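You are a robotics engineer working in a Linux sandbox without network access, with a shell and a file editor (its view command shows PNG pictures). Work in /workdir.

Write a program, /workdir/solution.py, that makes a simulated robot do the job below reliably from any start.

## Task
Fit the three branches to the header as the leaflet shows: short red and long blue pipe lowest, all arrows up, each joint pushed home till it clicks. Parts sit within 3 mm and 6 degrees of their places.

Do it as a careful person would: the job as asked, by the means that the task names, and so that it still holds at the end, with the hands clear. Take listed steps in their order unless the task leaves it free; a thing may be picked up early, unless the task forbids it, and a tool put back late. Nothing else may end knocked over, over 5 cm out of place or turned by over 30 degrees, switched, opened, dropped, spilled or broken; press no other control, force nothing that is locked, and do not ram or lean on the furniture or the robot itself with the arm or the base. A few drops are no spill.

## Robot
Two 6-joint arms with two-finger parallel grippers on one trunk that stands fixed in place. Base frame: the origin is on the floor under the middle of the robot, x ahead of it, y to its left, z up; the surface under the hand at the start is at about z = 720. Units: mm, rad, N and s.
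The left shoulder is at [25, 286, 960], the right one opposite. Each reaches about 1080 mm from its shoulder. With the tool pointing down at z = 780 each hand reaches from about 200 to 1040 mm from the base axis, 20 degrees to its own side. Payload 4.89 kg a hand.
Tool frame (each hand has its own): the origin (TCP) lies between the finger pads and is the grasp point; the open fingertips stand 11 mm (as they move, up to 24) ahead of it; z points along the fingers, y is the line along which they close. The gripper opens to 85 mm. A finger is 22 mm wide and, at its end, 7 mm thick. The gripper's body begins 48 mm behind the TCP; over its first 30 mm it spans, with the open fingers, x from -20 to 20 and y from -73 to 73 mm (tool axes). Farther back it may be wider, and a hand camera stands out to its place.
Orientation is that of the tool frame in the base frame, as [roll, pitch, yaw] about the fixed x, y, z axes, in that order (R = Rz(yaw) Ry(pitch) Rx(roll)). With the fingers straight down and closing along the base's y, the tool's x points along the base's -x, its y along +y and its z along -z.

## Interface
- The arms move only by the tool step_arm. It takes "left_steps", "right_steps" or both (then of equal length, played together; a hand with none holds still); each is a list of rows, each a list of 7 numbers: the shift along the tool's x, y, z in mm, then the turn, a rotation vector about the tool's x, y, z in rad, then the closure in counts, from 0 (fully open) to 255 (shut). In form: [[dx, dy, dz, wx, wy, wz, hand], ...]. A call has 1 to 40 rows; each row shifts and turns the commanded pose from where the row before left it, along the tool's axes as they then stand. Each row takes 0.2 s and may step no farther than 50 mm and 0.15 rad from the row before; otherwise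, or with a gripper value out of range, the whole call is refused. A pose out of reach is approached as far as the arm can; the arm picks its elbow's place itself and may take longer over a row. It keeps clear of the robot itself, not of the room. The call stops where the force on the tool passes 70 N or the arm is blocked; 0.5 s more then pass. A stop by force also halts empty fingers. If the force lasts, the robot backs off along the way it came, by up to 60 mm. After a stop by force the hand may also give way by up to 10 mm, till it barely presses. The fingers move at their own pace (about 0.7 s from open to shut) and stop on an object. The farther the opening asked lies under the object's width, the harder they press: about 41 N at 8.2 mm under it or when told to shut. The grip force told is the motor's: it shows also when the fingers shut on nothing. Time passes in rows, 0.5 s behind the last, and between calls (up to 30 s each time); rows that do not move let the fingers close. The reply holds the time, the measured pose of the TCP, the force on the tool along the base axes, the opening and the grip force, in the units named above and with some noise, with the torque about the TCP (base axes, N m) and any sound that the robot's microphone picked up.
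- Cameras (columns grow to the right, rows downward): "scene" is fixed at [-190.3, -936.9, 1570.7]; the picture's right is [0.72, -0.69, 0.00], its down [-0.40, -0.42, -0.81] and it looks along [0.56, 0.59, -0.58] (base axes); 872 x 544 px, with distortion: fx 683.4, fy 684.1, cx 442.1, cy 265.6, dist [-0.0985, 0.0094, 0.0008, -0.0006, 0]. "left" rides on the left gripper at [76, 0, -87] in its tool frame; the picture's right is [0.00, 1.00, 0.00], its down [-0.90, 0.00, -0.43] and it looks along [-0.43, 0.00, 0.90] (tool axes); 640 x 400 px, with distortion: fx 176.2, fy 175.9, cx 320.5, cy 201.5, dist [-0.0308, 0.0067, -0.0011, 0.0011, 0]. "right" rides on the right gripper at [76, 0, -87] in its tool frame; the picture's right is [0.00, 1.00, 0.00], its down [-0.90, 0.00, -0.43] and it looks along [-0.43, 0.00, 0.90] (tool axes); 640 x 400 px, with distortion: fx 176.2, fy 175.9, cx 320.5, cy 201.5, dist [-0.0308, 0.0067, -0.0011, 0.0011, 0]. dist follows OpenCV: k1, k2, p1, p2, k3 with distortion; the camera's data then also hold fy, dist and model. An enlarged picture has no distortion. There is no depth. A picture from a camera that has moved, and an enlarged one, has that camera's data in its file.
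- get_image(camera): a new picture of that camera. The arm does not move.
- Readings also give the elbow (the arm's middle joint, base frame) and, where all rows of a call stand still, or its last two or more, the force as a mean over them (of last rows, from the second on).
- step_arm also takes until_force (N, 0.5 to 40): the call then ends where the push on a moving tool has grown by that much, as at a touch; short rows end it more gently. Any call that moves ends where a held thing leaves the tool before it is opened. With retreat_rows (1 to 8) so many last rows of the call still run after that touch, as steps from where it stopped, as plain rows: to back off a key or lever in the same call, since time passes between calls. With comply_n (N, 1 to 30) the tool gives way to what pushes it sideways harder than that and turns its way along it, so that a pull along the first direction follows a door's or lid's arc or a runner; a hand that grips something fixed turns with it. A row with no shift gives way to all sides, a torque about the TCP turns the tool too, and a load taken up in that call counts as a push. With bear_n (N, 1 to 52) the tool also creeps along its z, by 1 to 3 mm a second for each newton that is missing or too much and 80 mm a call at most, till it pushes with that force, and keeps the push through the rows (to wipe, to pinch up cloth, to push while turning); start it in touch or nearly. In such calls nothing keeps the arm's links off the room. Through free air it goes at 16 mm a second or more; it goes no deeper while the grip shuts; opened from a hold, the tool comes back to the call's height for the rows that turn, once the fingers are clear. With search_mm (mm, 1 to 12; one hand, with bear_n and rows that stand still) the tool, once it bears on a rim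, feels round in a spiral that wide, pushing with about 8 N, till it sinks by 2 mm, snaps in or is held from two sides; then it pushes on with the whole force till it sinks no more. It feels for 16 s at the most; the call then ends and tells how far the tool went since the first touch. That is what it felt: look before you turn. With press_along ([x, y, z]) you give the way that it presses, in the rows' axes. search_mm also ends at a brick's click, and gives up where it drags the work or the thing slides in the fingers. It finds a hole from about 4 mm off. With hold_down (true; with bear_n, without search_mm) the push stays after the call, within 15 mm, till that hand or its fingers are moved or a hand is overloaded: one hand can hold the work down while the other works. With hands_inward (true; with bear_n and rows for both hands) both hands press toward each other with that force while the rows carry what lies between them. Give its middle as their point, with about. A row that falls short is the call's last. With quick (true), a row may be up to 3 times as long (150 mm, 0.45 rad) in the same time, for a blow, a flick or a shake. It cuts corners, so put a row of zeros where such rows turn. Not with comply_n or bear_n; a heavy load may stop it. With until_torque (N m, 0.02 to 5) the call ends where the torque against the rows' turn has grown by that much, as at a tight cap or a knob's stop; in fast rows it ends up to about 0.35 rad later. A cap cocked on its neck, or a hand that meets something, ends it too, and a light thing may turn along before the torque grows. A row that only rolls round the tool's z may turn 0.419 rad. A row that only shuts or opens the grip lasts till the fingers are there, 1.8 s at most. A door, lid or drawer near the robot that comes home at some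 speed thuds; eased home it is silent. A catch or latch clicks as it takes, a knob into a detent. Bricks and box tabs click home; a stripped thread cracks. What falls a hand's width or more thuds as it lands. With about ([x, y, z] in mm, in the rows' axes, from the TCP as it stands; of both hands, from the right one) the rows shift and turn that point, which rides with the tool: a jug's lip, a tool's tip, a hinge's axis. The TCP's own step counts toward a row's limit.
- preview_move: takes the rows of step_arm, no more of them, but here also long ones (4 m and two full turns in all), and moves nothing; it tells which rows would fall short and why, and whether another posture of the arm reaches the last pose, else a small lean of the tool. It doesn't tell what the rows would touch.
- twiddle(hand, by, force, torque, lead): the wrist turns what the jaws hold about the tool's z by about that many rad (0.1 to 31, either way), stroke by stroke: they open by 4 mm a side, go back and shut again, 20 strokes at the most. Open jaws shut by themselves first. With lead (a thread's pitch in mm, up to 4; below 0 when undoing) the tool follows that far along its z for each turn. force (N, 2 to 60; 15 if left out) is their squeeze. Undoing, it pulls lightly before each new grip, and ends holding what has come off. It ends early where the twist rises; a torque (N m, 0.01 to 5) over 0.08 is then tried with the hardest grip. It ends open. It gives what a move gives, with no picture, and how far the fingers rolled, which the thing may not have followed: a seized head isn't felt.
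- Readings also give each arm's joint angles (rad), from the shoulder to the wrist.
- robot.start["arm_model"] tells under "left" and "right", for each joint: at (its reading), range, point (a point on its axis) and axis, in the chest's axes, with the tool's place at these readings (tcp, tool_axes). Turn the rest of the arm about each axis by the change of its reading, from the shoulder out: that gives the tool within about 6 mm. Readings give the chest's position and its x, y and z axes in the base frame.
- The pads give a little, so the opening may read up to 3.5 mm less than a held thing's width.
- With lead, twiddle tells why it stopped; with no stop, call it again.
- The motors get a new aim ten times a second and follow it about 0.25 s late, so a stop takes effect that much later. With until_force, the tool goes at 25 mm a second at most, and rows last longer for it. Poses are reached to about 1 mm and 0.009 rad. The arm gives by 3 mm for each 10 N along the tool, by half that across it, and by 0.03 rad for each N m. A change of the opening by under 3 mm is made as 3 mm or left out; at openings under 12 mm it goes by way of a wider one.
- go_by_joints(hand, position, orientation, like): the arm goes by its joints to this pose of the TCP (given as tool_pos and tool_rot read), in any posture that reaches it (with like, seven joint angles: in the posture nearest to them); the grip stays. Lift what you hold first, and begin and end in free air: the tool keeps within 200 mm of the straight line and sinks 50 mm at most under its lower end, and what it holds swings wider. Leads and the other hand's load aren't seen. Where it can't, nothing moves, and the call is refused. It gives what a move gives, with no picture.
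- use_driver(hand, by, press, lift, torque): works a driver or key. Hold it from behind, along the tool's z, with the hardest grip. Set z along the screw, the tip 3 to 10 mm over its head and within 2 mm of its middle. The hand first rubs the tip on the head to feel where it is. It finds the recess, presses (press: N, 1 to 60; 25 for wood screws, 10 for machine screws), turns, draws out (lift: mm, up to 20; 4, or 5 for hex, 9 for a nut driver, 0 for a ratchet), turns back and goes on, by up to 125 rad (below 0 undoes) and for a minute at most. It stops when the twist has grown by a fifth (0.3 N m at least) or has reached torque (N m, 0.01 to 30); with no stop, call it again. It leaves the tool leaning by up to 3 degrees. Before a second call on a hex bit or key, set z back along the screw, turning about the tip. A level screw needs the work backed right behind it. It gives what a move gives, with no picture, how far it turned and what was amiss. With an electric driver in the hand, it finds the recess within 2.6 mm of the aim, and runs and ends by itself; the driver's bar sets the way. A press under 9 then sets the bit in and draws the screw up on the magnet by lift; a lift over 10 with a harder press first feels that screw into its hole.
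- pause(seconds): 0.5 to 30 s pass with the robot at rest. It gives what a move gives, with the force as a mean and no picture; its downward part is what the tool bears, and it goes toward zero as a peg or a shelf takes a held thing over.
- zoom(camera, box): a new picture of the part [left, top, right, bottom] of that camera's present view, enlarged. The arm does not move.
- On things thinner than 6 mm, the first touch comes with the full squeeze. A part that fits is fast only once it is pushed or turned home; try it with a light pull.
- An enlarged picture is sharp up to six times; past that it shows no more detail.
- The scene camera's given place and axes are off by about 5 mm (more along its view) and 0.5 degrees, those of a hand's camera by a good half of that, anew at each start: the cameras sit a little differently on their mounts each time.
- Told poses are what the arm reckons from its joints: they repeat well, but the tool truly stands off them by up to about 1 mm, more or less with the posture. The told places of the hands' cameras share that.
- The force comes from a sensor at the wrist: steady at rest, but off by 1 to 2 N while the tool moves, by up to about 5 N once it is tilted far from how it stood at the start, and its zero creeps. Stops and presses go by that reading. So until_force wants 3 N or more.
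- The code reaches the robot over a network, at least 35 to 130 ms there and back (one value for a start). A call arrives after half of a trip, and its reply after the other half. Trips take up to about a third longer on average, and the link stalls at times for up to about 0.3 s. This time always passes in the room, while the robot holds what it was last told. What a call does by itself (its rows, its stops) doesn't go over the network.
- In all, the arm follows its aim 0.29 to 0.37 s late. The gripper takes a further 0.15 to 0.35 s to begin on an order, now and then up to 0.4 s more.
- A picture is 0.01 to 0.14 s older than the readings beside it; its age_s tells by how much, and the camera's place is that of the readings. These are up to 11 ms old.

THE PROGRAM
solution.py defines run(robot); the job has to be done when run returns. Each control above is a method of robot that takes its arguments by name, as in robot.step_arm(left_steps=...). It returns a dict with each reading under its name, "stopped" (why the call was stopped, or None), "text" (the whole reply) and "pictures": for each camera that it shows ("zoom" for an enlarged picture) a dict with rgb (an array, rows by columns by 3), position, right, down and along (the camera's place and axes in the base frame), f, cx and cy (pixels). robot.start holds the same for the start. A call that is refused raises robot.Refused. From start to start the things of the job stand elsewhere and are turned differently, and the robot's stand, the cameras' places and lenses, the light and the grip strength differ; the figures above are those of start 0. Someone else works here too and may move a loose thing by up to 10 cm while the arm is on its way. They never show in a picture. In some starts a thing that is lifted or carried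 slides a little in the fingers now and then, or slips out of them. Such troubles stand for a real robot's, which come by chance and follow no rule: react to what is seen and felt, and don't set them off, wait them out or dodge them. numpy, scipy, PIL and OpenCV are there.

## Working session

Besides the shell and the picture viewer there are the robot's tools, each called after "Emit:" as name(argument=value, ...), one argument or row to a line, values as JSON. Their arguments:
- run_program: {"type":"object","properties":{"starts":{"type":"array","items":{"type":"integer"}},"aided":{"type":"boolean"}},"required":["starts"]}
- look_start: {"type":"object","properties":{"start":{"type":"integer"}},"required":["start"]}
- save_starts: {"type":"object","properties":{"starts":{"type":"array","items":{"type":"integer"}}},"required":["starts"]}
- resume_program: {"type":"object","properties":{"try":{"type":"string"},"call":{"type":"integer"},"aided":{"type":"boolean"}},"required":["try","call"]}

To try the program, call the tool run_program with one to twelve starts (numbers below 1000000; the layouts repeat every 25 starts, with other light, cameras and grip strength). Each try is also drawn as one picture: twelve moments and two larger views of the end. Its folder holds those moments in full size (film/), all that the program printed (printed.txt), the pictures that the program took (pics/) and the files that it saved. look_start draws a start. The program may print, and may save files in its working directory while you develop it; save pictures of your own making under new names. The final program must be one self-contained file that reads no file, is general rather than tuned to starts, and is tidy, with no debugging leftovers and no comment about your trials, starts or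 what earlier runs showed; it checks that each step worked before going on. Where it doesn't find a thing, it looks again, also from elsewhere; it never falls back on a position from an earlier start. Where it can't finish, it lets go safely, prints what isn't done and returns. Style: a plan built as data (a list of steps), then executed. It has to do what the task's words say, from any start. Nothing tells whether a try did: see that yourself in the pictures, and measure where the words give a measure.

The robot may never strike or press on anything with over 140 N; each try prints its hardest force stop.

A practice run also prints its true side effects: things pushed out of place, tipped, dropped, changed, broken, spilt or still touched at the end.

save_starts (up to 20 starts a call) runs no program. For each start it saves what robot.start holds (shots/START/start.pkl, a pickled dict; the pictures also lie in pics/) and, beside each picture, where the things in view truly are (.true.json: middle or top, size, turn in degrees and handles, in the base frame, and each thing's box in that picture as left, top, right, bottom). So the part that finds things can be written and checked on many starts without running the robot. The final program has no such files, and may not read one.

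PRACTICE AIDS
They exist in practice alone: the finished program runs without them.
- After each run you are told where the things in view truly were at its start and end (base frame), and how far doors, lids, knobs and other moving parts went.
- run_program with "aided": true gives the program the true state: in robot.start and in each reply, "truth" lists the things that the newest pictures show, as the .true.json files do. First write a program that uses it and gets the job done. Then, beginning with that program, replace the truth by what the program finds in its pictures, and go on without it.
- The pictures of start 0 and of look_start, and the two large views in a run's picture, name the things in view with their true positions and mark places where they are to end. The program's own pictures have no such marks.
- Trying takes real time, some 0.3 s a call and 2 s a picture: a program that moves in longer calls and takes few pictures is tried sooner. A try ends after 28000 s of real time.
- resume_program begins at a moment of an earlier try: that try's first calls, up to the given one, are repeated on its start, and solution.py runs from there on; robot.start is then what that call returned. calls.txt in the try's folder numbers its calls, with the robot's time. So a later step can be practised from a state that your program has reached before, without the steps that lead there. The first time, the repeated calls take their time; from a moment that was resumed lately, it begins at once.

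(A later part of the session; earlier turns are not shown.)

```bash
cd /workdir && cat src/a_geom.py src/b_kit.py src/c_arm.py
```

```text
"""Fits the three branches to the pipe header, layer by layer as the leaflet shows.

Every part is found in pictures, taken with a slanted grip so that the hand can stand it up,
measured again over its joint, and pushed down until the click is heard. Units: mm, rad, N.
"""
from dataclasses import dataclass, replace
from functools import cached_property, lru_cache
from itertools import chain, product

import cv2
import numpy as np
from scipy import ndimage
from scipy.spatial.transform import Rotation

UP = np.array([0.0, 0.0, 1.0])
TABLE_Z = 720.0


class Trouble(Exception):
    """A step did not work; it may be tried again."""


# ---------------------------------------------------------------- geometry

def unit(v):
    v = np.asarray(v, float)
    return v / np.linalg.norm(v, axis=-1, keepdims=True)


def level(angle):
    """The horizontal direction at this azimuth."""
    return np.array([np.cos(angle), np.sin(angle), 0.0])


def turn(rotvec):
    return Rotation.from_rotvec(rotvec).as_matrix()


def angle_between(a, b):
    return float(np.arccos(np.clip(unit(a) @ unit(b), -1, 1)))


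def axes(z, x_hint):
    """The rotation with this z axis and its x axis as near as can be to the hint."""
    z = unit(z)
    y = unit(np.cross(z, x_hint))
    return np.column_stack([np.cross(y, z), y, z])


class Pose:
    def __init__(self, p=(0, 0, 0), R=None):
        self.p = np.array(p, float)
        self.R = np.eye(3) if R is None else np.array(R, float)

    x = property(lambda self: self.R[:, 0])
    y = property(lambda self: self.R[:, 1])
    z = property(lambda self: self.R[:, 2])

    def __call__(self, points):
        return np.asarray(points, float) @ self.R.T + self.p

    def __matmul__(self, other):
        return Pose(self(other.p), self.R @ other.R)

    def inv(self):
        return Pose(-self.p @ self.R, self.R.T)

    def local(self, points):
        return (np.asarray(points, float) - self.p) @ self.R

    def shifted(self, shift):
        return Pose(self.p + shift, self.R)

    def near(self, other, distance, angle):
        return np.linalg.norm(self.p - other.p) < distance and np.trace(self.R.T @ other.R) > 1 + 2 * np.cos(angle)

    def nudged(self, change):
        """Shifted and turned by six numbers in its own axes."""
        return self @ Pose(change[:3], turn(change[3:]))


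class Solid:
    """A box (three half sizes) or a cylinder along z (radius and half length)."""

    def __init__(self, pose, half):
        self.pose, self.half = pose, np.array(half, float)
        self.reach = float(np.linalg.norm(self.half))

    def placed(self, pose):
        return Solid(pose @ self.pose, self.half)

    def distance(self, points):
        q = self.pose.local(points)
        if len(self.half) == 2:
            q = np.stack([np.hypot(q[..., 0], q[..., 1]), q[..., 2]], -1)
        q = np.abs(q) - self.half
        return np.linalg.norm(np.maximum(q, 0), axis=-1) + np.minimum(q.max(-1), 0)

    def skin(self, spacing):
        """Points on the surface."""
        lines = [np.linspace(-h, h, int(np.ceil(2 * h / spacing)) + 1) for h in self.half]
        if len(self.half) == 3:
            grid = np.stack(np.meshgrid(*lines), -1).reshape(-1, 3)
            return self.pose(grid[np.isclose(np.abs(grid), self.half).any(1)])
        around = np.linspace(0, 2 * np.pi, 4 * max(2, int(1.8 * self.half[0] / spacing)), endpoint=False)
        return self.pose([self.half[0] * level(a) + z * UP for a in around for z in lines[1]])


def box(xs, ys, zs):
    spans = np.array([xs, ys, zs], float)
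    return Solid(Pose(spans.mean(1)), np.abs(spans[:, 1] - spans[:, 0]) / 2)


def rod(a, b, radius):
    a, b = np.array(a, float), np.array(b, float)
    hint = np.eye(3)[np.argmin(np.abs(b - a))]
    return Solid(Pose((a + b) / 2, axes(b - a, hint)), (radius, np.linalg.norm(b - a) / 2))


def distances(solids, points, limit=60.0):
    """For each point the distance to the nearest solid, told up to the limit."""
    flat = points.reshape(-1, 3)
    result = np.full(len(flat), limit)
    if len(flat):
        low, high = flat.min(0), flat.max(0)
        middle, spread = (low + high) / 2, np.linalg.norm(high - low) / 2
        for solid in solids:
            if solid.distance(middle) < spread + limit:
                result = np.minimum(result, solid.distance(flat))
    return result.reshape(points.shape[:-1])


# ---------------------------------------------------------------- the kit

# Colours as log(red / green), log(blue / green) and how far they scatter.
COLOURS = {"mat": (-0.14, -0.08, 0.045), "wood": (0.13, -0.23, 0.055), "dark wood": (0.23, -0.34, 0.07),
           "slate": (-0.11, 0.11, 0.045), "grey": (0.0, 0.01, 0.045), "red": (0.75, -0.03, 0.17),
           "blue": (-0.40, 0.52, 0.14), "brass": (0.22, -0.80, 0.15)}
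VIVID = ("red", "blue", "brass")


def colour_index(name):
    """The place in COLOURS; steel and white count as grey."""
    return list(COLOURS).index(name if name in COLOURS else "grey")


class Shape:
    """A rigid thing as its solids and the edges that a camera may see on it."""

    def __init__(self):
        self.solids, self.barrels, self.edges = [], [], []

    def add_line(self, a, b, colour=None, spacing=2.5):
        count = max(2, int(np.linalg.norm(np.subtract(b, a)) / spacing))
        points = np.linspace(a, b, count + 2)[1:-1]
        self.edges.append((points, np.tile(unit(np.subtract(b, a)), (count, 1)), colour))

    def add_loop(self, corners, colour=None, spacing=2.5):
        for a, b in zip(corners, corners[1:] + corners[:1]):
            self.add_line(a, b, colour, spacing)

    def add_ring(self, middle, radius, colour=None):
        angles = np.linspace(0, 2 * np.pi, int(2.6 * radius), endpoint=False)
        spokes = np.array([level(a) for a in angles])
        self.edges.append((middle + radius * spokes, np.cross(UP, spokes), colour))

    def add_barrel(self, foot, length, radii, colour):
        foot = np.array(foot, float)
        self.barrels.append((foot, length, radii, colour))
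        self.solids.append(Solid(Pose(foot + UP * length / 2), (min(radii), length / 2)))

    def add_hexagon(self, low, high, colour):
        corners = [HEX_CORNER * level(k * np.pi / 3) for k in range(6)]
        for z in (low, high):
            self.add_loop([c + z * UP for c in corners], colour)
        for corner in corners:
            self.add_line(corner + low * UP, corner + high * UP)
        for k in range(3):
            pose = Pose(UP * (low + high) / 2, turn(UP * k * np.pi / 3))
            self.solids.append(Solid(pose, (HEX_CORNER / 2, HEX_FLAT, (high - low) / 2)))

    def outline(self, eye):
        """Points, tangents and colours of the edges that show from the eye (in the shape's frame)."""
        edges = list(self.edges)
        for foot, length, radii, colour in self.barrels:
            dx, dy, _ = eye - foot
            if np.hypot(dx, dy) > 1.3 * max(radii):
                for side in (1, -1):
                    spoke = level(np.arctan2(dy, dx) + side * np.arccos(max(radii) / np.hypot(dx, dy)))
                    a, b = foot + radii[0] * spoke, foot + radii[1] * spoke + length * UP
                    points = np.linspace(a, b, max(1, int(length / 2)) + 2)[1:-1]
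                    edges.append((points, np.tile(unit(b - a), (len(points), 1)), colour))
        points, tangents = (np.vstack([e[k] for e in edges]) for k in (0, 1))
        colours = np.concatenate([[VIVID.index(c) if c in VIVID else -1] * len(p) for p, _, c in edges])
        shown = ~hidden(points, eye, self.solids, -0.12)
        return points[shown], tangents[shown], colours[shown]

    def placed(self, pose):
        return [solid.placed(pose) for solid in self.solids]


def hidden(points, eye, solids, margin):
    """Which of the points lie behind a solid as seen from the eye."""
    steps = np.array([0.7, 2, 4, 7, 11, 16, 22, 29, 37, 46, 56, 68, 82, 98])
    rays = points[:, None] + steps[:, None] * unit(eye - points)[:, None]
    return distances(solids, rays, 5.0).min(1) < margin


HEX_FLAT, HEX_CORNER = 14.0, 16.2
JOINT_DEPTH = 22.0
HANDLE_AT = 25.5


class Part(Shape):
    """A loose part. Its origin is its middle, z is the way that is to point up, x is to face the front.

    sections: (length, lower radius, upper radius, colour) from the bottom up; no radii for a hexagon.
    bores: inner radii at the bottom and the top. arrow: how it shows which end is up, if its shape doesn't.
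    """

    def __init__(self, name, sections, bores, arrow=None, handle=False):
        super().__init__()
        self.name, self.sections, self.arrow, self.handle = name, sections, arrow, handle
        self.length = sum(s[0] for s in sections)
        self.hexagon = any(s[1] is None for s in sections)
        self.radius = max(s[1] or HEX_FLAT for s in sections)
        z = -self.length / 2
        for length, lower, upper, colour in sections:
            if lower is None:
                self.add_hexagon(z, z + length, colour)
            else:
                self.add_barrel(z * UP, length, (lower, upper), colour)
                if lower == upper:
                    self.add_ring(z * UP, lower, colour)
                    self.add_ring((z + length) * UP, upper, colour)
            z += length
        for end, bore in zip((-1, 1), bores):
            if bore:
                self.add_ring(end * self.length / 2 * UP, bore)
        if handle:
            self.add_barrel((HANDLE_AT, 0, -15), 30, (3.9, 3.9), "blue")
            self.solids += [rod((15, 0, 0), (HANDLE_AT, 0, 0), 4.5),
                            box((HANDLE_AT - 2.5, HANDLE_AT + 2.5), (-2.7, 2.7), (-16.5, 16.5))]
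        self.points, self.fine_points = (np.vstack([s.skin(spacing) for s in self.solids]) for spacing in (6, 1.5))
        half = self.length / 2
        self.coat = self.paint([z for z in np.arange(2.5 - half, half - 2, 3) if arrow != "white" or abs(z) > 9], handle)
        self.beyond = self.paint([end * (half + z) for end in (1, -1) for z in (7, 10)], False)
        self.arrow_angles = np.radians((90, 270) if handle else (30, 150, 210, 330) if self.hexagon else range(0, 360, 5))

    def paint(self, heights, handle):
        """Points on the part's side at these heights, their normals and the index of their colour."""
        spots = [(self.radius_at(z) * level(a) + z * UP, level(a), self.section_at(z)[3])
                 for z in heights for a in np.arange(0, 2 * np.pi, np.pi / 12)]
        if handle:
            spots += [((HANDLE_AT, 0, z) + 2.5 * level(a), level(a), "blue")
                      for z in range(-12, 13, 3) for a in np.arange(0, 2 * np.pi, np.pi / 4)]
        points, normals, colours = zip(*spots)
        return np.array(points), np.array(normals), np.array([colour_index(c) for c in colours])

    def section_at(self, z):
        ends = np.cumsum([s[0] for s in self.sections]) - self.length / 2
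        return self.sections[min(int(np.searchsorted(ends, z)), len(ends) - 1)]

    def radius_at(self, z):
        section = self.section_at(z)
        return HEX_FLAT if section[1] is None else (section[1] + section[2]) / 2


def pipe(name, length, radius, colour):
    return Part(name, [(length, radius, radius, colour)], (radius - 2.2,) * 2, arrow="white")


def stop_end(name, radius, colour):
    sections = [(22, radius, radius, "steel"), (12, radius - 0.2, radius - 0.2, colour),
                (2, radius - 0.2, radius - 2.2, colour)]
    return Part(name, sections, (radius - 2.1, 0))


def valve(name, body, colour, handle):
    socket = (22, 13.5, 13.5, "steel")
    return Part(name, [socket, (body, None, None, colour), socket], (11.4, 11.4), "black", handle)


PARTS = {part.name: part for part in (
    pipe("short red pipe", 66, 11, "red"), pipe("long red pipe", 88, 11, "red"),
    pipe("short blue pipe", 66, 11, "blue"), pipe("long blue pipe", 88, 11, "blue"),
    pipe("thick grey pipe", 66, 11, "grey"), pipe("thin grey pipe", 88, 7.5, "grey"),
    valve("check valve", 24, "brass", False), valve("ball valve", 30, "steel", True),
    Part("reducer", [(22, 13.5, 13.5, "steel"), (4, 13.1, 12.9, "steel"), (9, 12.9, 9.7, "steel"),
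                     (22, 10, 10, "steel")], (11.4, 7.9)),
    stop_end("red stop end", 13.5, "red"), stop_end("blue stop end", 13.5, "blue"),
    stop_end("white stop end", 10, "white"))}

# The kit's frame lies on the table under the header's middle: x to the back, y toward the red branch.
BRANCH_Y = {"red": 95.0, "blue": 0.0, "white": -95.0}
BRANCHES = {"red": ("short red pipe", "check valve", "long red pipe", "red stop end"),
            "blue": ("long blue pipe", "ball valve", "short blue pipe", "blue stop end"),
            "white": ("thick grey pipe", "reducer", "thin grey pipe", "white stop end")}
BOARD_TOP, STAND_TOP, RACK_TOP, RIM = 12.0, 24.0, 34.0, 84.0
TABLE = box((-2000, 2000), (-2000, 2000), (-80, 0))
BOARD = box((-120, 140), (-370, 370), (-20, BOARD_TOP))
STAND = box((-50, 50), (-170, 170), (0, STAND_TOP))
RACK = box((-74, 94), (236, 344), (0, RACK_TOP))
LABEL = box((-47, -33), (-56, 56), (STAND_TOP, STAND_TOP + 0.6))
RACK_HOLES = [np.array([x, y, 16.0]) for x in (-50, 10, 70) for y in (260, 320)]
PEGS = [rod((x, -320, 0), (x, -320, 24.5), 9) for x in (-65, 10, 85)]
MAIN_PIPE = [rod((0, -165, 48), (0, 165, 48), 14)] + [
    box((-17, 17), (y - 7, y + 7), (STAND_TOP, 58)) for y in (-145, -47.5, 47.5, 145)]


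def with_socket(shape, rim):
    shape.add_barrel(rim - JOINT_DEPTH * UP, JOINT_DEPTH, (13.5, 13.5), "steel")
    shape.add_ring(rim, 13.5)
    shape.add_ring(rim - 0.4 * UP, 11.55)
    return shape


def header_shape():
    shape = Shape()
    shape.solids += MAIN_PIPE
    for colour, y in BRANCH_Y.items():
        with_socket(shape, np.array([0, y, RIM]))
        shape.add_ring((-24, y, STAND_TOP + 0.6), 8, colour)
    return shape


HEADER, SOCKET = header_shape(), with_socket(Shape(), np.zeros(3))
LEAFLET_WIDTH, LEAFLET_DEPTH, LEAFLET_HEIGHT = 420.0, 193.0, 265.0


def ground(points):
    """The height of the table or the kit's flat pieces under these points of the kit's frame."""
    height = np.zeros(points.shape[:-1])
    for solid in (BOARD, STAND, RACK):
        height[(np.abs(points - solid.pose.p) < solid.half)[..., :2].all(-1)] = solid.pose.p[2] + solid.half[2]
    return height


def leaflet_solid(foot):
    """The leaning card, from the pose of the middle of its front edge."""
    lean = Pose(R=turn([0, np.arctan2(LEAFLET_DEPTH, LEAFLET_HEIGHT), 0]))
    span = LEAFLET_WIDTH / 2 + 8
    return box((-3, 140), (-span, span), (-5, np.hypot(LEAFLET_DEPTH, LEAFLET_HEIGHT) + 5)).placed(foot @ lean)



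def seat_of(branch, layer):
    """The place of a branch's part in the kit's frame."""
    lengths = [PARTS[name].length for name in BRANCHES[branch][:layer + 1]]
    return Pose((0, BRANCH_Y[branch], RIM + sum(lengths) - JOINT_DEPTH * len(lengths) - lengths[-1] / 2))


def place_of(part):
    """The part's branch and its layer in it."""
    return next((branch, names.index(part.name)) for branch, names in BRANCHES.items() if part.name in names)

# ---------------------------------------------------------------- the robot

CAMERA_AT = np.array([76.0, 0.0, -87.0])
CAMERA_AXES = np.array([[0, 1, 0], [-0.903, 0, -0.43], [-0.43, 0, 0.903]])
UPPER_ARM, FOREARM, WRIST_OFFSET, WRIST_LINK, TOOL_LENGTH = 425.0, 392.0, 134.0, 100.0, 242.0
MAX_TWIST = 2.98
TRUNK = [box((-300, 135), (-230, 230), (0, 990))] + [rod((25, y, 700), (25, y, 1060), 95) for y in (286, -286)]


def fingertip(width):
    """How far the fingertips stand ahead of the TCP at this opening."""
    return float(np.sqrt(57.15 ** 2 - (width / 2 - 5) ** 2) - 32.4)


def finger_solids(width):
    half, tip = width / 2, fingertip(width)
    return [solid for side in (1, -1) for solid in (
        box((-11, 11), (side * half, side * (half + 7)), (tip - 38, tip)),
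        box((-10, 10), (side * (half + 7), side * (half + 13)), (tip - 38, tip - 6)))]


def palm_solids(width):
    half, tip = width / 2, fingertip(width)
    links = [solid for side in (1, -1) for solid in (
        box((-19, 19), (side * (half + 2), side * (half + 16)), (tip - 60, tip - 38)),
        box((-14, 14), (side * (half + 16), side * (half + 33)), (tip - 60, tip - 42)),
        box((-20, 20), (0, side * (62 + width / 7)), (-92, -46)))]
    camera = Solid(Pose((84, 0, -98), turn([0, -0.44, 0])), (14, 14, 14))
    return links + [camera, rod((38, 0, -120), (75, 0, -103), 7), rod((0, 0, -96), (0, 0, -200), 40),
                    box((-56, -26), (-19, 19), (-120, -80))]


def hand_solids(width):
    return finger_solids(width) + palm_solids(width)


@lru_cache(maxsize=None)
def finger_points(width):
    return np.vstack([s.skin(3.7) for s in finger_solids(width)])


@lru_cache(maxsize=None)
def hand_points(width, fingers):
    return np.vstack([s.skin(12) for s in (hand_solids if fingers else palm_solids)(width)])


class Arm:
    """One arm: its posture for a tool pose, its readings and its moves."""

    def __init__(self, robot, name):
        self.robot, self.name = robot, name
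        start = robot.start
        self.shoulder = np.add(start["arm_model"][name]["point"][0], start["chest position"])
        self.side = np.sign(self.shoulder[1])
        self.lens = start["pictures"][name]
        self.picture_size = np.array(self.lens["rgb"].shape[1::-1])
        self.reading = start
        self.closure = 0
        self.mount = Pose()
        self.cast = None
        self.clicked = False
        self.other = None
        self.dead_ends = []
        self.rest = self.posed((400, 560 * self.side, 1030), -UP, 0.0)
        self.parked = self.solids(self.rest)

    @property
    def pose(self):
        rotation = Rotation.from_euler("xyz", self.reading[self.name + "_tool_rot"])
        return Pose(self.reading[self.name + "_tool_pos"], rotation.as_matrix())

    @property
    def width(self):
        return self.reading[self.name + "_gripper_width"]

    @property
    def empty(self):
        return self.width < 8

    @property
    def force(self):
        return np.array(self.reading[self.name + "_force"])

    def wrist(self, p, z):
        """The wrist's middle, the normal of the arm's plane and the axis of the middle wrist joint."""
        middle = p - TOOL_LENGTH * z
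        dx, dy = (middle - self.shoulder)[:2]
        swing = np.arcsin(min(1.0, WRIST_OFFSET / np.hypot(dx, dy)))
        normal = level(np.arctan2(dy, dx) + self.side * swing + np.pi / 2)
        return middle, normal, unit(np.cross(z, normal))

    def twist(self, pose):
        """The angle of the last joint."""
        link = self.wrist(pose.p, pose.z)[2]
        return float(np.arctan2(-link @ pose.y, -link @ pose.x))

    def posed(self, p, z, twist):
        p, z = np.asarray(p, float), unit(z)
        return Pose(p, axes(z, -self.wrist(p, z)[2]) @ turn(-twist * UP))

    def joints(self, pose):
        """Elbow, forearm's end, first wrist joint and wrist's middle; None where out of reach."""
        middle, normal, link = self.wrist(pose.p, pose.z)
        first = middle - WRIST_LINK * link
        end = first + self.side * WRIST_OFFSET * normal
        span = np.linalg.norm(end - self.shoulder)
        if not 265 < span < UPPER_ARM + FOREARM - 12 or abs(pose.z @ normal) > 0.94:
            return None
        if abs(self.twist(pose)) > MAX_TWIST:
            return None
        bend = np.arccos((UPPER_ARM ** 2 + span ** 2 - FOREARM ** 2) / (2 * UPPER_ARM * span))
        elbow = self.shoulder + UPPER_ARM * turn(-bend * normal) @ unit(end - self.shoulder)
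        return elbow, end, first, middle

    def clearance(self, pose, width, solids, load=None, fingers=True):
        """The least distance of hand, load and links from the solids; -inf where out of reach."""
        joints = self.joints(pose)
        if joints is None:
            return -np.inf
        points = hand_points(round(width), fingers)
        if load is not None:
            points = np.vstack([points, load])
        links = np.vstack([np.linspace(a, b, 6) for a, b in zip(joints, joints[1:])])
        wrist_gap = min(distances(solids, links, 130.0).min(), distances(TRUNK, links[5:], 130.0).min()) - 64
        return min(distances(solids, pose(points)).min(), wrist_gap)

    def solids(self, pose):
        """The arm as an obstacle to the other one."""
        joints = (self.shoulder, *(self.joints(pose) or (pose.p - TOOL_LENGTH * pose.z,)))
        links = [rod(a - 50 * unit(b - a), b + 50 * unit(b - a), 70) for a, b in zip(joints, joints[1:])]
        hand = [rod((0, 0, 30), (0, 0, -50), 60), rod((0, 0, -40), (0, 0, -130), 105), rod((0, 0, -130), (0, 0, -300), 65)]
        return links + [solid.placed(pose) for solid in hand]

    def between(self, a, b, step):
        """Poses from a to b, one a row, with the last joint kept within its range."""
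        twists = self.twist(a), self.twist(b)
        swing = angle_between(a.z, b.z) + abs(twists[1] - twists[0])
        count = int(max(np.linalg.norm(b.p - a.p) / step, swing / 0.11)) + 1
        while True:
            poses = [self.posed(a.p + t * (b.p - a.p), a.z + t * (b.z - a.z), np.interp(t, (0, 1), twists))
                     for t in np.linspace(0, 1, count + 1)]
            if all(m.near(n, 49, 0.14) for m, n in zip(poses, poses[1:])):
                return poses[1:]
            count += 1 + count // 4

    def play(self, rows, **options):
        """Runs the rows; tells whether they all ran."""
        for first in range(0, len(rows), 40):
            steps = [[float(v) for v in row] + [self.closure] for row in rows[first:first + 40]]
            try:
                self.reading = self.robot.step_arm(**{self.name + "_steps": steps}, **options)
            except self.robot.Refused as refusal:
                print(f"The {self.name} arm refused a move: {refusal}")
                return False
            self.clicked |= "snap" in str(self.reading.get("heard"))
            if self.reading["stopped"]:
                return False
        return True

    def rows_for(self, poses):
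        changes = [a.inv() @ b for a, b in zip([self.pose] + poses, poses)]
        return [np.r_[c.p, Rotation.from_matrix(c.R).as_rotvec()] for c in changes]

    def can_follow(self, poses):
        """Asks the robot whether the arm gets through these poses."""
        steps = [row.tolist() + [self.closure] for row in self.rows_for(poses[::-(len(poses) // 40 + 1)][::-1])]
        try:
            return "fall short" not in self.robot.preview_move(**{self.name + "_steps": steps})["text"]
        except self.robot.Refused:
            return True

    def follow(self, poses, **options):
        return self.play(self.rows_for(poses), **options)

    def move(self, goal, step=30.0, **options):
        return self.follow(self.between(self.pose, goal, step), **options)

    def settle(self, goal, tolerance=0.5):
        """Takes out what is left over from a move."""
        for _ in range(4):
            if self.pose.near(goal, tolerance, 0.008):
                break
            self.move(goal, 10.0)

    def with_camera_at(self, eye, z, twist):
        pose = self.posed(eye, z, twist)
        for _ in range(4):
            pose = self.posed(eye - pose.R @ CAMERA_AT, z, twist)
        return pose

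    def pixels(self, pose, points):
        """Where the points show in the whole picture when the tool is in this pose."""
        rays = (pose.local(points) - CAMERA_AT) @ CAMERA_AXES.T
        spots = rays[:, :2] / np.maximum(rays[:, 2:], 1.0)
        square = np.minimum((spots ** 2).sum(1, keepdims=True), 4.0)
        k1, k2 = self.lens["dist"][:2]
        return spots * (1 + k1 * square + k2 * square ** 2) * self.lens["f"] + (self.lens["cx"], self.lens["cy"])

    def sees(self, pose, points):
        """Whether the points would show in the picture, clear of the own fingers."""
        pixels = self.pixels(pose, points)
        if (pixels < 12).any() or (pixels > self.picture_size - 12).any():
            return False
        rays = CAMERA_AT + unit(pose.local(points) - CAMERA_AT)[:, None] * np.arange(30, 150, 6)[:, None]
        return distances(hand_solids(self.width)[:10], rays, 9.0).min() > 4

    def look(self, points=None, zoom=5.0):
        """A picture that is enlarged as far as it still holds the points; the whole view without them."""
        whole = self.picture_size
        pixels = np.array([0 * whole, whole]) if points is None else self.pixels(self.pose, np.array(points))
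        size = whole * np.clip(((np.ptp(pixels, axis=0) + 14) / whole).max(), 1 / zoom, 1)
        corner = np.clip((pixels.min(0) + pixels.max(0) - size) / 2, 0, whole - size)
        reply = self.robot.zoom(camera=self.name, box=[int(v) for v in np.r_[corner, corner + size]])
        return View(reply["pictures"]["zoom"], self)

    def open_to(self, width):
        closure = int(round(np.interp(width, (0, 22.8, 31.9, 60.0, 85.0), (255, 185, 160, 79, 0))))
        if closure != self.closure:
            self.closure = closure
            self.play([np.zeros(6)] * 2)
```

```bash
cd /workdir && cat src/d_vision.py src/e_find.py
```

```text
# ---------------------------------------------------------------- pictures

def chroma(rgb):
    """log(red / green) and log(blue / green)."""
    logs = np.log(rgb + 6.0)
    return logs[..., ::2] - logs[..., 1:2]


def colour_cast(rgb):
    """How far the camera shifts the known colours of the mat and the board."""
    pixels = chroma(cv2.GaussianBlur(rgb, (0, 0), 2)[::3, ::3]).reshape(-1, 2)
    known = np.array([COLOURS["mat"][:2], COLOURS["wood"][:2]])
    cast = np.zeros(2)
    for radius in (0.11, 0.08, 0.06, 0.04, 0.04):
        offsets = [pixels - colour for colour in known]
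        near = [o[np.linalg.norm(o - cast, axis=1) < radius] for o in offsets]
        cast = np.mean([np.median(n, 0) for n in near if len(n) > 30] or [cast], 0)
    return cast


def colour_shares(rgb):
    """For each pixel, how well it matches each of COLOURS; the shares sum to 1."""
    table = np.array(list(COLOURS.values()), np.float32)
    apart = ((chroma(rgb)[..., None, :] - table[:, :2]) ** 2).sum(-1) / table[:, 2] ** 2
    likeness = (1 + apart / 8) ** -5 / table[:, 2]
    return likeness / likeness.sum(-1, keepdims=True)


def sample(image, uv):
    spots = uv.reshape(-1, uv.shape[-2], 2).astype(np.float32)
    values = cv2.remap(image, spots, None, cv2.INTER_LINEAR, borderMode=cv2.BORDER_REPLICATE)
    return values.reshape(uv.shape[:-1] + image.shape[2:])


class View:
    """An undistorted picture from a hand's camera."""

    def __init__(self, picture, arm):
        self.arm, self.tool = arm, arm.pose
        self.hand = [solid.placed(self.tool) for solid in hand_solids(arm.width)[:10]]
        self.told = Pose(picture["position"], axes(picture["along"], picture["right"]))
        self.f, self.middle = picture["f"], np.array([picture["cx"], picture["cy"]])
        self.size = np.array(picture["rgb"].shape[1::-1])
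        rgb = picture["rgb"].astype(np.float32)
        if arm.cast is None:
            arm.cast = colour_cast(rgb)
        gains = np.exp(-np.insert(arm.cast, 1, 0)).astype(np.float32)
        self.rgb = cv2.GaussianBlur(rgb * gains, (0, 0), 0.7)
        self.shares = colour_shares(cv2.GaussianBlur(self.rgb, (0, 0), 0.8)).astype(np.float32)
        self.vivid = np.ascontiguousarray(self.shares[..., [colour_index(c) for c in VIVID]])

    @property
    def camera(self):
        return self.told @ self.arm.mount

    def project(self, points):
        local = self.camera.local(points)
        return local[..., :2] / np.maximum(local[..., 2:], 1.0) * self.f + self.middle

    def holds(self, uv, border=2):
        return ((uv > border) & (uv < self.size - 1 - border)).all(-1)

    def free_of(self, solids):
        """A mask of the pixels in which neither the hand nor one of the solids shows."""
        mask = np.ones(self.size[::-1], np.float32)
        for solid in self.hand + solids:
            half = np.insert(solid.half, 0, solid.half[0])[-3:] + 2
            corners = solid.pose(np.array(list(product((-1, 1), repeat=3))) * half)
            if self.camera.local(corners)[:, 2].max() > 0:
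                pixels = np.clip(self.project(corners), -30000, 30000).astype(np.int32)
                cv2.fillConvexPoly(mask, cv2.convexHull(pixels), 0)
        return mask


class Traces:
    """The strength of edges in pictures, along short lines across a shape's expected outline.

    place(view, change) gives the shape's pose for a vector of small changes; slope holds how far each
    line's crossing moves with each of them.
    """

    def __init__(self, shape, views, place, change, spread, blockers):
        lines = [self.lay(shape, view, place, change, blockers) for view in views]
        self.slope = np.vstack([line[3] for line in lines])
        self.count = len(self.slope)
        self.owner = np.concatenate([np.full(len(line[0]), k) for k, line in enumerate(lines)])
        if self.count:
            self.scatter = float(np.percentile(np.linalg.norm(self.slope * spread, axis=1), 80))
            self.reach = int(np.clip(3 * self.scatter, 8, 90))
            self.strength = np.vstack([self.read(view, *line[:3]) for view, line in zip(views, lines)
                                       if len(line[0])])

    @staticmethod
    def lay(shape, view, place, change, blockers):
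        pose = place(view, change)
        points, tangents, colours = shape.outline(pose.local(view.camera.p))
        uv = view.project(pose(points))
        along = view.project(pose(points + tangents)) - uv
        keep = view.holds(uv, 5) & ~hidden(pose(points), view.camera.p, blockers + view.hand, 0.7)
        keep &= np.linalg.norm(along, axis=1) > 0.25 * view.f / np.linalg.norm(pose(points) - view.camera.p, axis=1)
        points, uv, across = points[keep], uv[keep], unit(along[keep])[:, ::-1] * (1, -1)
        slope = [((view.project(place(view, change + step)(points)) - uv) * across).sum(1) / 1e-4
                 for step in 1e-4 * np.eye(len(change))]
        return uv, across, colours[keep], np.array(slope).T

    def read(self, view, uv, across, colours):
        spots = uv[:, None] + np.arange(-self.reach, self.reach + 1)[:, None] * across[:, None]
        along = across[:, None, ::-1] * (1, -1)
        rgb = np.mean([sample(view.rgb, spots + k * along) for k in (-3, -1.5, 0, 1.5, 3)], 0)
        rise = np.gradient(rgb, axis=1)
        rise -= ndimage.median_filter(rise, (1, 13, 1), mode="nearest")
        rise = np.linalg.norm(rise, axis=2) / (ndimage.uniform_filter1d(rgb.mean(2), 15, axis=1) + 40)
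        strength = rise ** 2 / (rise ** 2 + max(0.03, 4 * np.median(rise)) ** 2)
        strength *= 0.75 + 0.25 * rise / np.maximum(ndimage.maximum_filter1d(rise, 9, axis=1), 1e-6)
        strength *= (rise / np.maximum(ndimage.maximum_filter1d(rise, 5, axis=1), 1e-6)) ** 2
        own = sample(view.vivid, spots)[np.arange(len(uv)), :, colours]
        swing = ndimage.maximum_filter1d(own, 7, axis=1) - ndimage.minimum_filter1d(own, 7, axis=1)
        return strength * np.where(colours[:, None] < 0, 1, 0.45 + 0.75 * swing) * view.holds(spots)

    def at(self, table, changes):
        spot = np.clip(changes @ self.slope.T + self.reach, 0, 2 * self.reach - 1e-3)
        low, rows = spot.astype(int), np.arange(self.count)
        return table[rows, low] + (spot - low) * (table[rows, low + 1] - table[rows, low])

    def pull(self, changes, blur, stiffness, rest):
        """Draws each guess toward the edges near it; gives the guesses and how well they then lie."""
        offsets = np.arange(-self.reach, self.reach + 1)
        mass, moment = (ndimage.gaussian_filter1d(t, blur, axis=1, mode="constant") * blur
                        for t in (self.strength, self.strength * offsets))
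        aim, weight = moment / (mass + 1e-9), mass / (mass + 0.25) / blur ** 2
        pairs = (self.slope[:, :, None] * self.slope[:, None]).reshape(self.count, -1)
        for _ in range(4):
            weights = self.at(weight, changes)
            normal = (weights @ pairs).reshape(len(changes), len(rest), -1) + np.diag(stiffness)
            drive = (weights * self.at(aim, changes)) @ self.slope + stiffness * rest
            changes = np.linalg.solve(normal, drive[..., None])[..., 0]
        return changes, self.at(self.near(blur), changes).mean(1)

    def near(self, blur):
        """The strongest edge close to each place on the lines, less with its distance."""
        steps = np.arange(-int(2.5 * blur), int(2.5 * blur) + 1)
        return ndimage.grey_dilation(self.strength, structure=-0.3 * (steps[None] / blur) ** 2)


def align(shape, views, place, spread, blockers=(), guesses=160):
    """Lays the shape on its edges in the pictures.

    spread tells how far each of the changes may be from zero. Gives the change and, for each picture,
    a score from 0 to about 1 for how much of the outline was found.
    """
    spread = np.array(spread, float)
    change, scores = np.zeros(len(spread)), np.zeros(len(views))
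    random = np.random.default_rng(1)
    for share in (1.0, 0.25, 0.0):
        traces = Traces(shape, views, place, change, spread * share, list(blockers))
        if traces.count < 12:
            return change, np.zeros(len(views))
        changes = random.normal(size=(int(guesses * share) + 1, len(spread))) * spread * share
        changes[0] = 0
        for blur in np.geomspace(np.clip(traces.scatter / 3, 1.5, 10), 1.2, 4 if share else 2):
            changes, fit = traces.pull(changes, blur, 1 / spread ** 2, -change)
            fit -= 0.002 * (((changes + change) / spread) ** 2).sum(1)
            changes = changes[np.argsort(-fit)[:len(changes) // 2 + 1]]
        change = change + changes[0]
        found = traces.at(traces.near(1.5), changes[:1])[0]
        scores = np.array([found[traces.owner == k].sum() / max(12, (traces.owner == k).sum())
                           for k in range(len(views))])
    return change, scores


def fit_pose(shape, pose, views, spread, blockers=(), guesses=160):
    """The shape's pose in the pictures, from a guess; spread is in the shape's own axes."""
    change, scores = align(shape, views, lambda view, c: pose.nudged(c), spread, blockers, guesses)
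    return pose.nudged(change), scores


def calibrate(kit, views, arms):
    """Finds the kit and the true seat of both cameras from pictures of the header; gives the kit's pose."""
    def kit_at(change):
        return kit.nudged(np.r_[change[:3], 0, 0, change[3]])

    def place(view, change):
        seat = change[4 + 6 * arms.index(view.arm):][:6]
        return view.camera @ view.camera.nudged(seat).inv() @ kit_at(change)

    for scale in (1.0, 0.2):
        spread = np.array([3, 3, 1.5, 0.01] + ([3.0] * 3 + [0.006] * 3) * len(arms)) * scale
        change, scores = align(HEADER, views, place, spread, guesses=60)
        kit = kit_at(change)
        for k, arm in enumerate(arms):
            arm.mount = arm.mount.nudged(change[4 + 6 * k:][:6])
    return kit, scores


# ---------------------------------------------------------------- finding things

AXIS_HEIGHT = 13.0
FLIP = Pose(R=np.diag([1.0, -1.0, -1.0]))


def patch(xs, ys, spacing):
    """A grid of points in a level rectangle."""
    x, y = (np.linspace(a, b, int(abs(b - a) / spacing) + 1) for a, b in (xs, ys))
    return np.stack(np.meshgrid(x, y, [0.0], indexing="ij"), -1)[:, :, 0]


class Chart:
    """The colours on the table as seen from above, merged from pictures."""

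    def __init__(self, frame, xs, ys, step, views, height, blockers=()):
        self.frame, self.step = frame, step
        self.cells = patch(xs, (ys[0], ys[0] + (ys[1] - ys[0]) // step * step), step)
        self.cells[..., 0] = xs[0] + step * np.arange(len(self.cells))[:, None]
        self.cells[..., 2] = height(self.cells)
        points = frame(self.cells)
        total, weights = 0, 0
        for view in views:
            rays = view.camera.p - points
            reach = np.linalg.norm(rays, axis=-1)
            uv = view.project(points)
            weight = (rays[..., 2] / reach) ** 8 * (view.f / reach) ** 4 * view.holds(uv)
            weight = (weight * sample(view.free_of(list(blockers)), uv)).astype(np.float32)
            total, weights = total + weight[..., None] * sample(view.shares, uv), weights + weight
        self.seen = weights > 1e-6
        self.shares = total / (weights[..., None] + 1e-9)

    def layer(self, *colours):
        return self.shares[..., [colour_index(c) for c in colours]].sum(-1)

    def matches(self, stencil, angles, count, apart):
        """The best places for a stencil of (points, colours, weight); gives (score, pose) pairs."""
        reach = int(max(np.linalg.norm(points, axis=-1).max() for points, _, _ in stencil) / self.step) + 1
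        layers = {colours: self.layer(*colours) for _, colours, _ in stencil}
        scores = []
        for angle in angles:
            kernels = {colours: np.zeros((2 * reach + 1,) * 2, np.float32) for colours in layers}
            for points, colours, weight in stencil:
                spots = np.round(points.reshape(-1, 3) @ turn(angle * UP).T / self.step).astype(int) + reach
                np.add.at(kernels[colours], (spots[:, 0], spots[:, 1]), weight / len(spots))
            scores.append(sum(cv2.filter2D(layers[c], -1, kernels[c], borderType=cv2.BORDER_CONSTANT)
                              for c in layers))
        best, which = np.max(scores, 0), np.argmax(scores, 0)
        found = []
        for _ in range(count):
            cell = np.unravel_index(best.argmax(), best.shape)
            found.append((float(best[cell]), self.frame @ Pose(self.cells[cell], turn(angles[which[cell]] * UP))))
            best[np.linalg.norm((self.cells - self.cells[cell])[..., :2], axis=-1) < apart] = -1
        return found


def find_kit(views):
    """The kit's rough pose, or None."""
    table = Pose(TABLE_Z * UP)
    chart = Chart(table, (200, 1100), (-800, 800), 4, views, lambda cells: BOARD_TOP)
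    cells = patch((-150, 170), (-400, 400), 4).reshape(-1, 3) + 5 * UP
    board, stand = BOARD.distance(cells * (1, 1, 0) - 4 * UP), STAND.distance(cells + 7 * UP)
    wood = ("wood", "dark wood")
    stencil = [(cells[(board < 0) & (stand > 10)], wood, 0.7), (cells[stand < -4], ("slate", "grey"), 0.3),
               (cells[(board > 0) & (board < 25)], wood, -0.5)]
    score, pose = chart.matches(stencil, np.radians(np.arange(-30, 31)), 1, 0)[0]
    return pose.shifted(-BOARD_TOP * UP) if score > 0.6 else None


def find_backdrop(kit, views):
    """The wall at the mat's far edge and the cards that stand before it, as solids."""
    chart = Chart(kit, (60, 600), (-900, 1100), 4, views, lambda cells: 3.0)
    mat = ndimage.binary_opening(chart.layer("mat") > 0.5, np.ones((3, 3)))
    edge = np.percentile((chart.cells[..., 0] * mat).max(0)[mat.any(0)], 80)
    wall = box((edge - 4, edge + 400), (-2000, 2000), (-100, 1500)).placed(kit)
    half = LEAFLET_WIDTH / 2
    stencil = [(patch((2, 14), (-half, half), 4), ("grey",), 1.0),
               (patch((-14, -2), (-half, half), 4), ("mat",), 0.6)]
    stencil += [(patch((2, 14), (side * half, side * (half + 40)), 4), ("mat",), 0.2) for side in (1, -1)]
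    found = chart.matches(stencil, np.radians(np.arange(-10, 10.5)), 2, LEAFLET_WIDTH)
    return [wall] + [leaflet_solid(pose.shifted(-3 * UP)) for score, pose in found if score > 1.25]


class Clutter:
    """Whatever stands on the table and is not known, taken as blocks of one height; also the free spots."""
    HEIGHT = 75.0

    def __init__(self, chart):
        self.chart = chart
        heights = ground(chart.cells)
        low, high = (f(heights, 9) for f in (ndimage.minimum_filter, ndimage.maximum_filter))
        plain = chart.layer("mat") * (low == 0) + chart.layer("wood", "dark wood") * (high > 0) > 0.5
        strange = ndimage.binary_opening(chart.seen & ~plain & (high <= BOARD_TOP), np.ones((6, 6)))
        self.gaps = ndimage.distance_transform_edt(~strange) * chart.step
        flat = chart.seen & ~strange & (low == high) & (high <= BOARD_TOP)
        roomy = ndimage.distance_transform_edt(np.pad(flat, 1))[1:-1, 1:-1] * chart.step > 44
        roomy &= self.gaps > 70
        self.spots = chart.frame(np.dstack([chart.cells[..., :2], heights])[::8, ::8][roomy[::8, ::8]])

    def distance(self, points):
        local = self.chart.frame.local(points)
        index = (local[..., :2] - self.chart.cells[0, 0, :2]) / self.chart.step
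        cell = np.clip(index, 0, np.subtract(self.gaps.shape, 1))
        gap = self.gaps[cell[..., 0].astype(int), cell[..., 1].astype(int)]
        gap = gap + np.linalg.norm(index - cell, axis=-1) * self.chart.step
        return np.hypot(gap, np.maximum(local[..., 2] - self.HEIGHT, 0))


def part_stencil(part):
    """The part as it looks from above when it lies along x."""
    stencil, start = [], -part.length / 2
    colours = {section[3] for section in part.sections}
    for colour in colours:
        points = [patch((z, z), (-0.6 * part.radius_at(z), 0.6 * part.radius_at(z)), 2).reshape(-1, 3)
                  for z in np.arange(start + 1, -start, 2) if part.section_at(z)[3] == colour]
        stencil.append((np.vstack(points), (colour,), 1 / len(colours)))
    for end in (1, -1):
        colour, radius = part.section_at(end * -start)[3], part.radius_at(end * -start)
        stencil.append((patch((end * (3 - start), end * (9 - start)), (-radius / 2, radius / 2), 2), (colour,), -0.25))
        for side in (1, -1):
            flank = patch((0, end * -start), (side * (radius + 3), side * (radius + 7)), 2)
            stencil.append((flank, (colour,), -0.15))
    return stencil


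def resting(part, pose, kit):
    """The pose of the part lying at this place, as it would rest on the table and the kit."""
    along = np.linspace(-0.5, 0.5, 15) * part.length
    way = unit(pose.x * (1, 1, 0))
    heights = ground(kit.local(pose.p + along[:, None] * way)) + [part.radius_at(z) for z in along]
    slopes = np.linspace(-0.45, 0.45, 37)
    middles = (heights - slopes[:, None] * along).max(1) + 0.5 * np.abs(slopes)
    middle = np.r_[pose.p[:2], kit.p[2] + middles.min()]
    return Pose(middle, axes(way + slopes[middles.argmin()] * UP, UP))


def guesses_for(part, chart, kit):
    """Poses in which the part may lie or stand."""
    found = chart.matches(part_stencil(part), np.radians(np.arange(0, 360, 10)), 5, 18)
    guesses = [resting(part, pose, kit) for score, pose in found if score > max(0.2, found[0][0] - 0.4)]
    cells = patch((-24, 24), (-24, 24), 2).reshape(-1, 3)
    off = np.linalg.norm(cells, axis=1) - part.radius
    colours = tuple(sorted({colour for *_, colour in part.sections if colour in VIVID})) + ("grey",)
    stencil = [(cells[off < 0], colours, 1.0), (cells[(off > 4) & (off < 10)], colours, -1.0)]
    guesses += [pose.shifted((part.length / 2 - AXIS_HEIGHT) * UP)
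                for score, pose in chart.matches(stencil, [0.0], 2, 18) if score > 0.55]
    if part.radius < 10:
        guesses += [kit @ Pose(hole + UP * part.length / 2) for hole in RACK_HOLES]
    return guesses


def likeness(coat, pose, views, blockers):
    """How well the pictures show the colours of the coat's points, from 0 to 1."""
    points, normals, colours = coat
    sums, counts = np.zeros((2, len(COLOURS)))
    for view in views:
        uv = view.project(pose(points))
        keep = ((unit(pose.local(view.camera.p) - points) * normals).sum(1) > 0.45) & view.holds(uv)
        keep[keep] = ~hidden(pose(points[keep]), view.camera.p, blockers + view.hand, 0.0)
        if keep.any():
            np.add.at(sums, colours[keep], sample(view.shares, uv[keep])[np.arange(keep.sum()), colours[keep]])
            np.add.at(counts, colours[keep], 1)
    return float(np.mean(sums[counts > 3] / counts[counts > 3])) if (counts > 3).any() else 0.4


def arrow_matches(part, pose, views, angles, blockers=()):
    """For each angle, how well that side shows an arrow up the part's z and one down it; NaN where it is not seen."""
    z, arc = np.meshgrid(np.arange(-10, 10.1, 0.5), np.arange(-6, 6.1, 0.5), indexing="ij")
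    head, shaft, tip = (4.7, 1.7, 8.7) if part.hexagon else (min(5.5, 0.6 * part.radius), 2.0, 8.0)
    arrow = (np.abs(arc) < np.where(z > 0, head * (1 - z / tip), shaft * (z > -tip))).astype(np.float32)
    arrow = cv2.GaussianBlur(arrow, (0, 0), 1) * (1 if part.arrow == "white" else -1)
    arrow -= arrow.mean(0)
    matches = np.full((len(angles), 2), np.nan)
    for view, (k, angle) in product(views, enumerate(angles)):
        normal = level(angle)
        if normal @ unit(pose.local(view.camera.p)) < 0.3:
            continue
        if part.hexagon:
            points = HEX_FLAT * normal + arc[..., None] * np.cross(UP, normal)
        else:
            around = angle + arc / part.radius
            points = part.radius * np.stack([np.cos(around), np.sin(around), 0 * z], -1)
        uv = view.project(pose(points + z[..., None] * UP))
        if view.holds(uv).all() and not hidden(pose([part.radius * normal]), view.camera.p, blockers, 0.0)[0]:
            shade = np.log(sample(view.rgb, uv)[..., 1] + 20)
            shade -= shade.mean(0)
            scale = np.linalg.norm(arrow) * np.sqrt((shade ** 2).sum() + shade.size * 0.02 ** 2)
            matches[k] = np.fmax(matches[k], [(shade * arrow).sum() / scale, (shade * arrow[::-1]).sum() / scale])
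    return matches


def arrow_match(part, pose, views):
    """How well the printed arrows match pointing up the part's z, and down it, from 0 to 1."""
    return np.nan_to_num(arrow_matches(part, pose, views, part.arrow_angles)).max(0)


def with_blank_sides(part, pose, views, blockers):
    """The check valve's pose, turned so that its two faces without an arrow are toward its y."""
    matches = arrow_matches(part, pose, views, np.radians(range(90, 450, 60)), blockers).max(1)
    note("  faces", matches)
    blank = np.nan_to_num(matches - 0.45).reshape(2, 3).sum(0).argmin()
    return pose @ Pose(R=turn(blank * np.pi / 3 * UP))


@dataclass
class Sighting:
    """A part's pose, how well the pictures bear it out, and how clearly they tell its top from its foot."""
    part: Part
    pose: Pose
    score: float
    sureness: float

    def solids(self):
        return self.part.placed(self.pose)

    def clashes(self, other):
        axis = np.linspace(-0.4, 0.4, 9)[:, None] * other.part.length * UP
        points = other.pose(np.vstack([axis, other.part.points]))
        return self.part is other.part or distances(self.solids(), points, 1.0).min() < -5


def examine(part, guess, views, blockers, slack=1.0):
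    """Fits the part to the pictures near the guess, whichever way round it lies."""
    def spun(pose, count):
        return [pose @ Pose(R=turn(2 * np.pi * k / count * UP)) for k in range(count)]

    def looks(pose):
        return likeness(part.coat, pose, views, blockers)

    starts = spun(guess, 12)[:12 if part.handle else 2 if part.hexagon else 1]
    if not part.arrow:
        starts.append(guess @ FLIP)
    spread = np.array([2.5, 2.5, 2.5, 0.07, 0.07, 0.15 if part.hexagon else 1e-4]) * slack
    found = []
    for start in sorted(starts, key=looks)[-3:]:
        pose, edges = fit_pose(part, start, views, spread, blockers, 80)
        pose = max(spun(pose, 6), key=looks) if part.handle else pose
        score = (edges.max() + edges.mean()) / 2 * min(1.0, 0.2 + looks(pose))
        score *= 1 - 0.4 * likeness(part.beyond, pose, views, blockers) if abs(pose.z[2]) < 0.7 else 1
        found.append(Sighting(part, pose, score, 0.0))
    best, *others = sorted(found, key=lambda sighting: -sighting.score)
    if part.arrow:
        if part.hexagon and not part.handle:
            best.pose = with_blank_sides(part, best.pose, views, blockers)
        up, down = arrow_match(part, best.pose, views)
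        best.pose = best.pose if up > down else best.pose @ FLIP
        best.score *= min(1.0, 0.7 + 0.4 * max(up, down))
        best.sureness = abs(up - down)
    else:
        best.sureness = best.score - max([0.0] + [o.score for o in others if o.pose.z @ best.pose.z < 0])
    return best


def best_set(options, chosen=(), record=(0.0, ())):
    """From lists of sightings, at most one of each list so that none clash and the scores sum highest."""
    total = sum(sighting.score for sighting in chosen)
    if total + sum(max((s.score for s in row), default=0) for row in options) <= record[0]:
        return record
    if not options:
        return total, chosen
    for sighting in options[0]:
        rest = [[s for s in row if not sighting.clashes(s)] for row in options[1:]]
        record = best_set(rest, chosen + (sighting,), record)
    return best_set(options[1:], chosen, record)


def find_parts(parts, chart, views, kit, blockers, mistaken):
    """The sightings of those of the parts that show in the pictures, leaving out those known to be mistaken."""
    options = []
    for part in parts:
        row = []
        for guess in guesses_for(part, chart, kit):
            near = [view for view in views if view.holds(view.project(guess.p), 20)]
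            if near:
                near.sort(key=lambda view: np.linalg.norm(view.camera.p - guess.p) / view.f)
                row.append(examine(part, guess, near[:3], blockers))
        row.sort(key=lambda sighting: -sighting.score)
        options.append([s for k, s in enumerate(row) if s.score > 0.27 and not any(
            o.part is part and np.linalg.norm(o.pose.p - s.pose.p) < 8 for o in row[:k] + mistaken)][:4])
    return best_set(options)[1]
```

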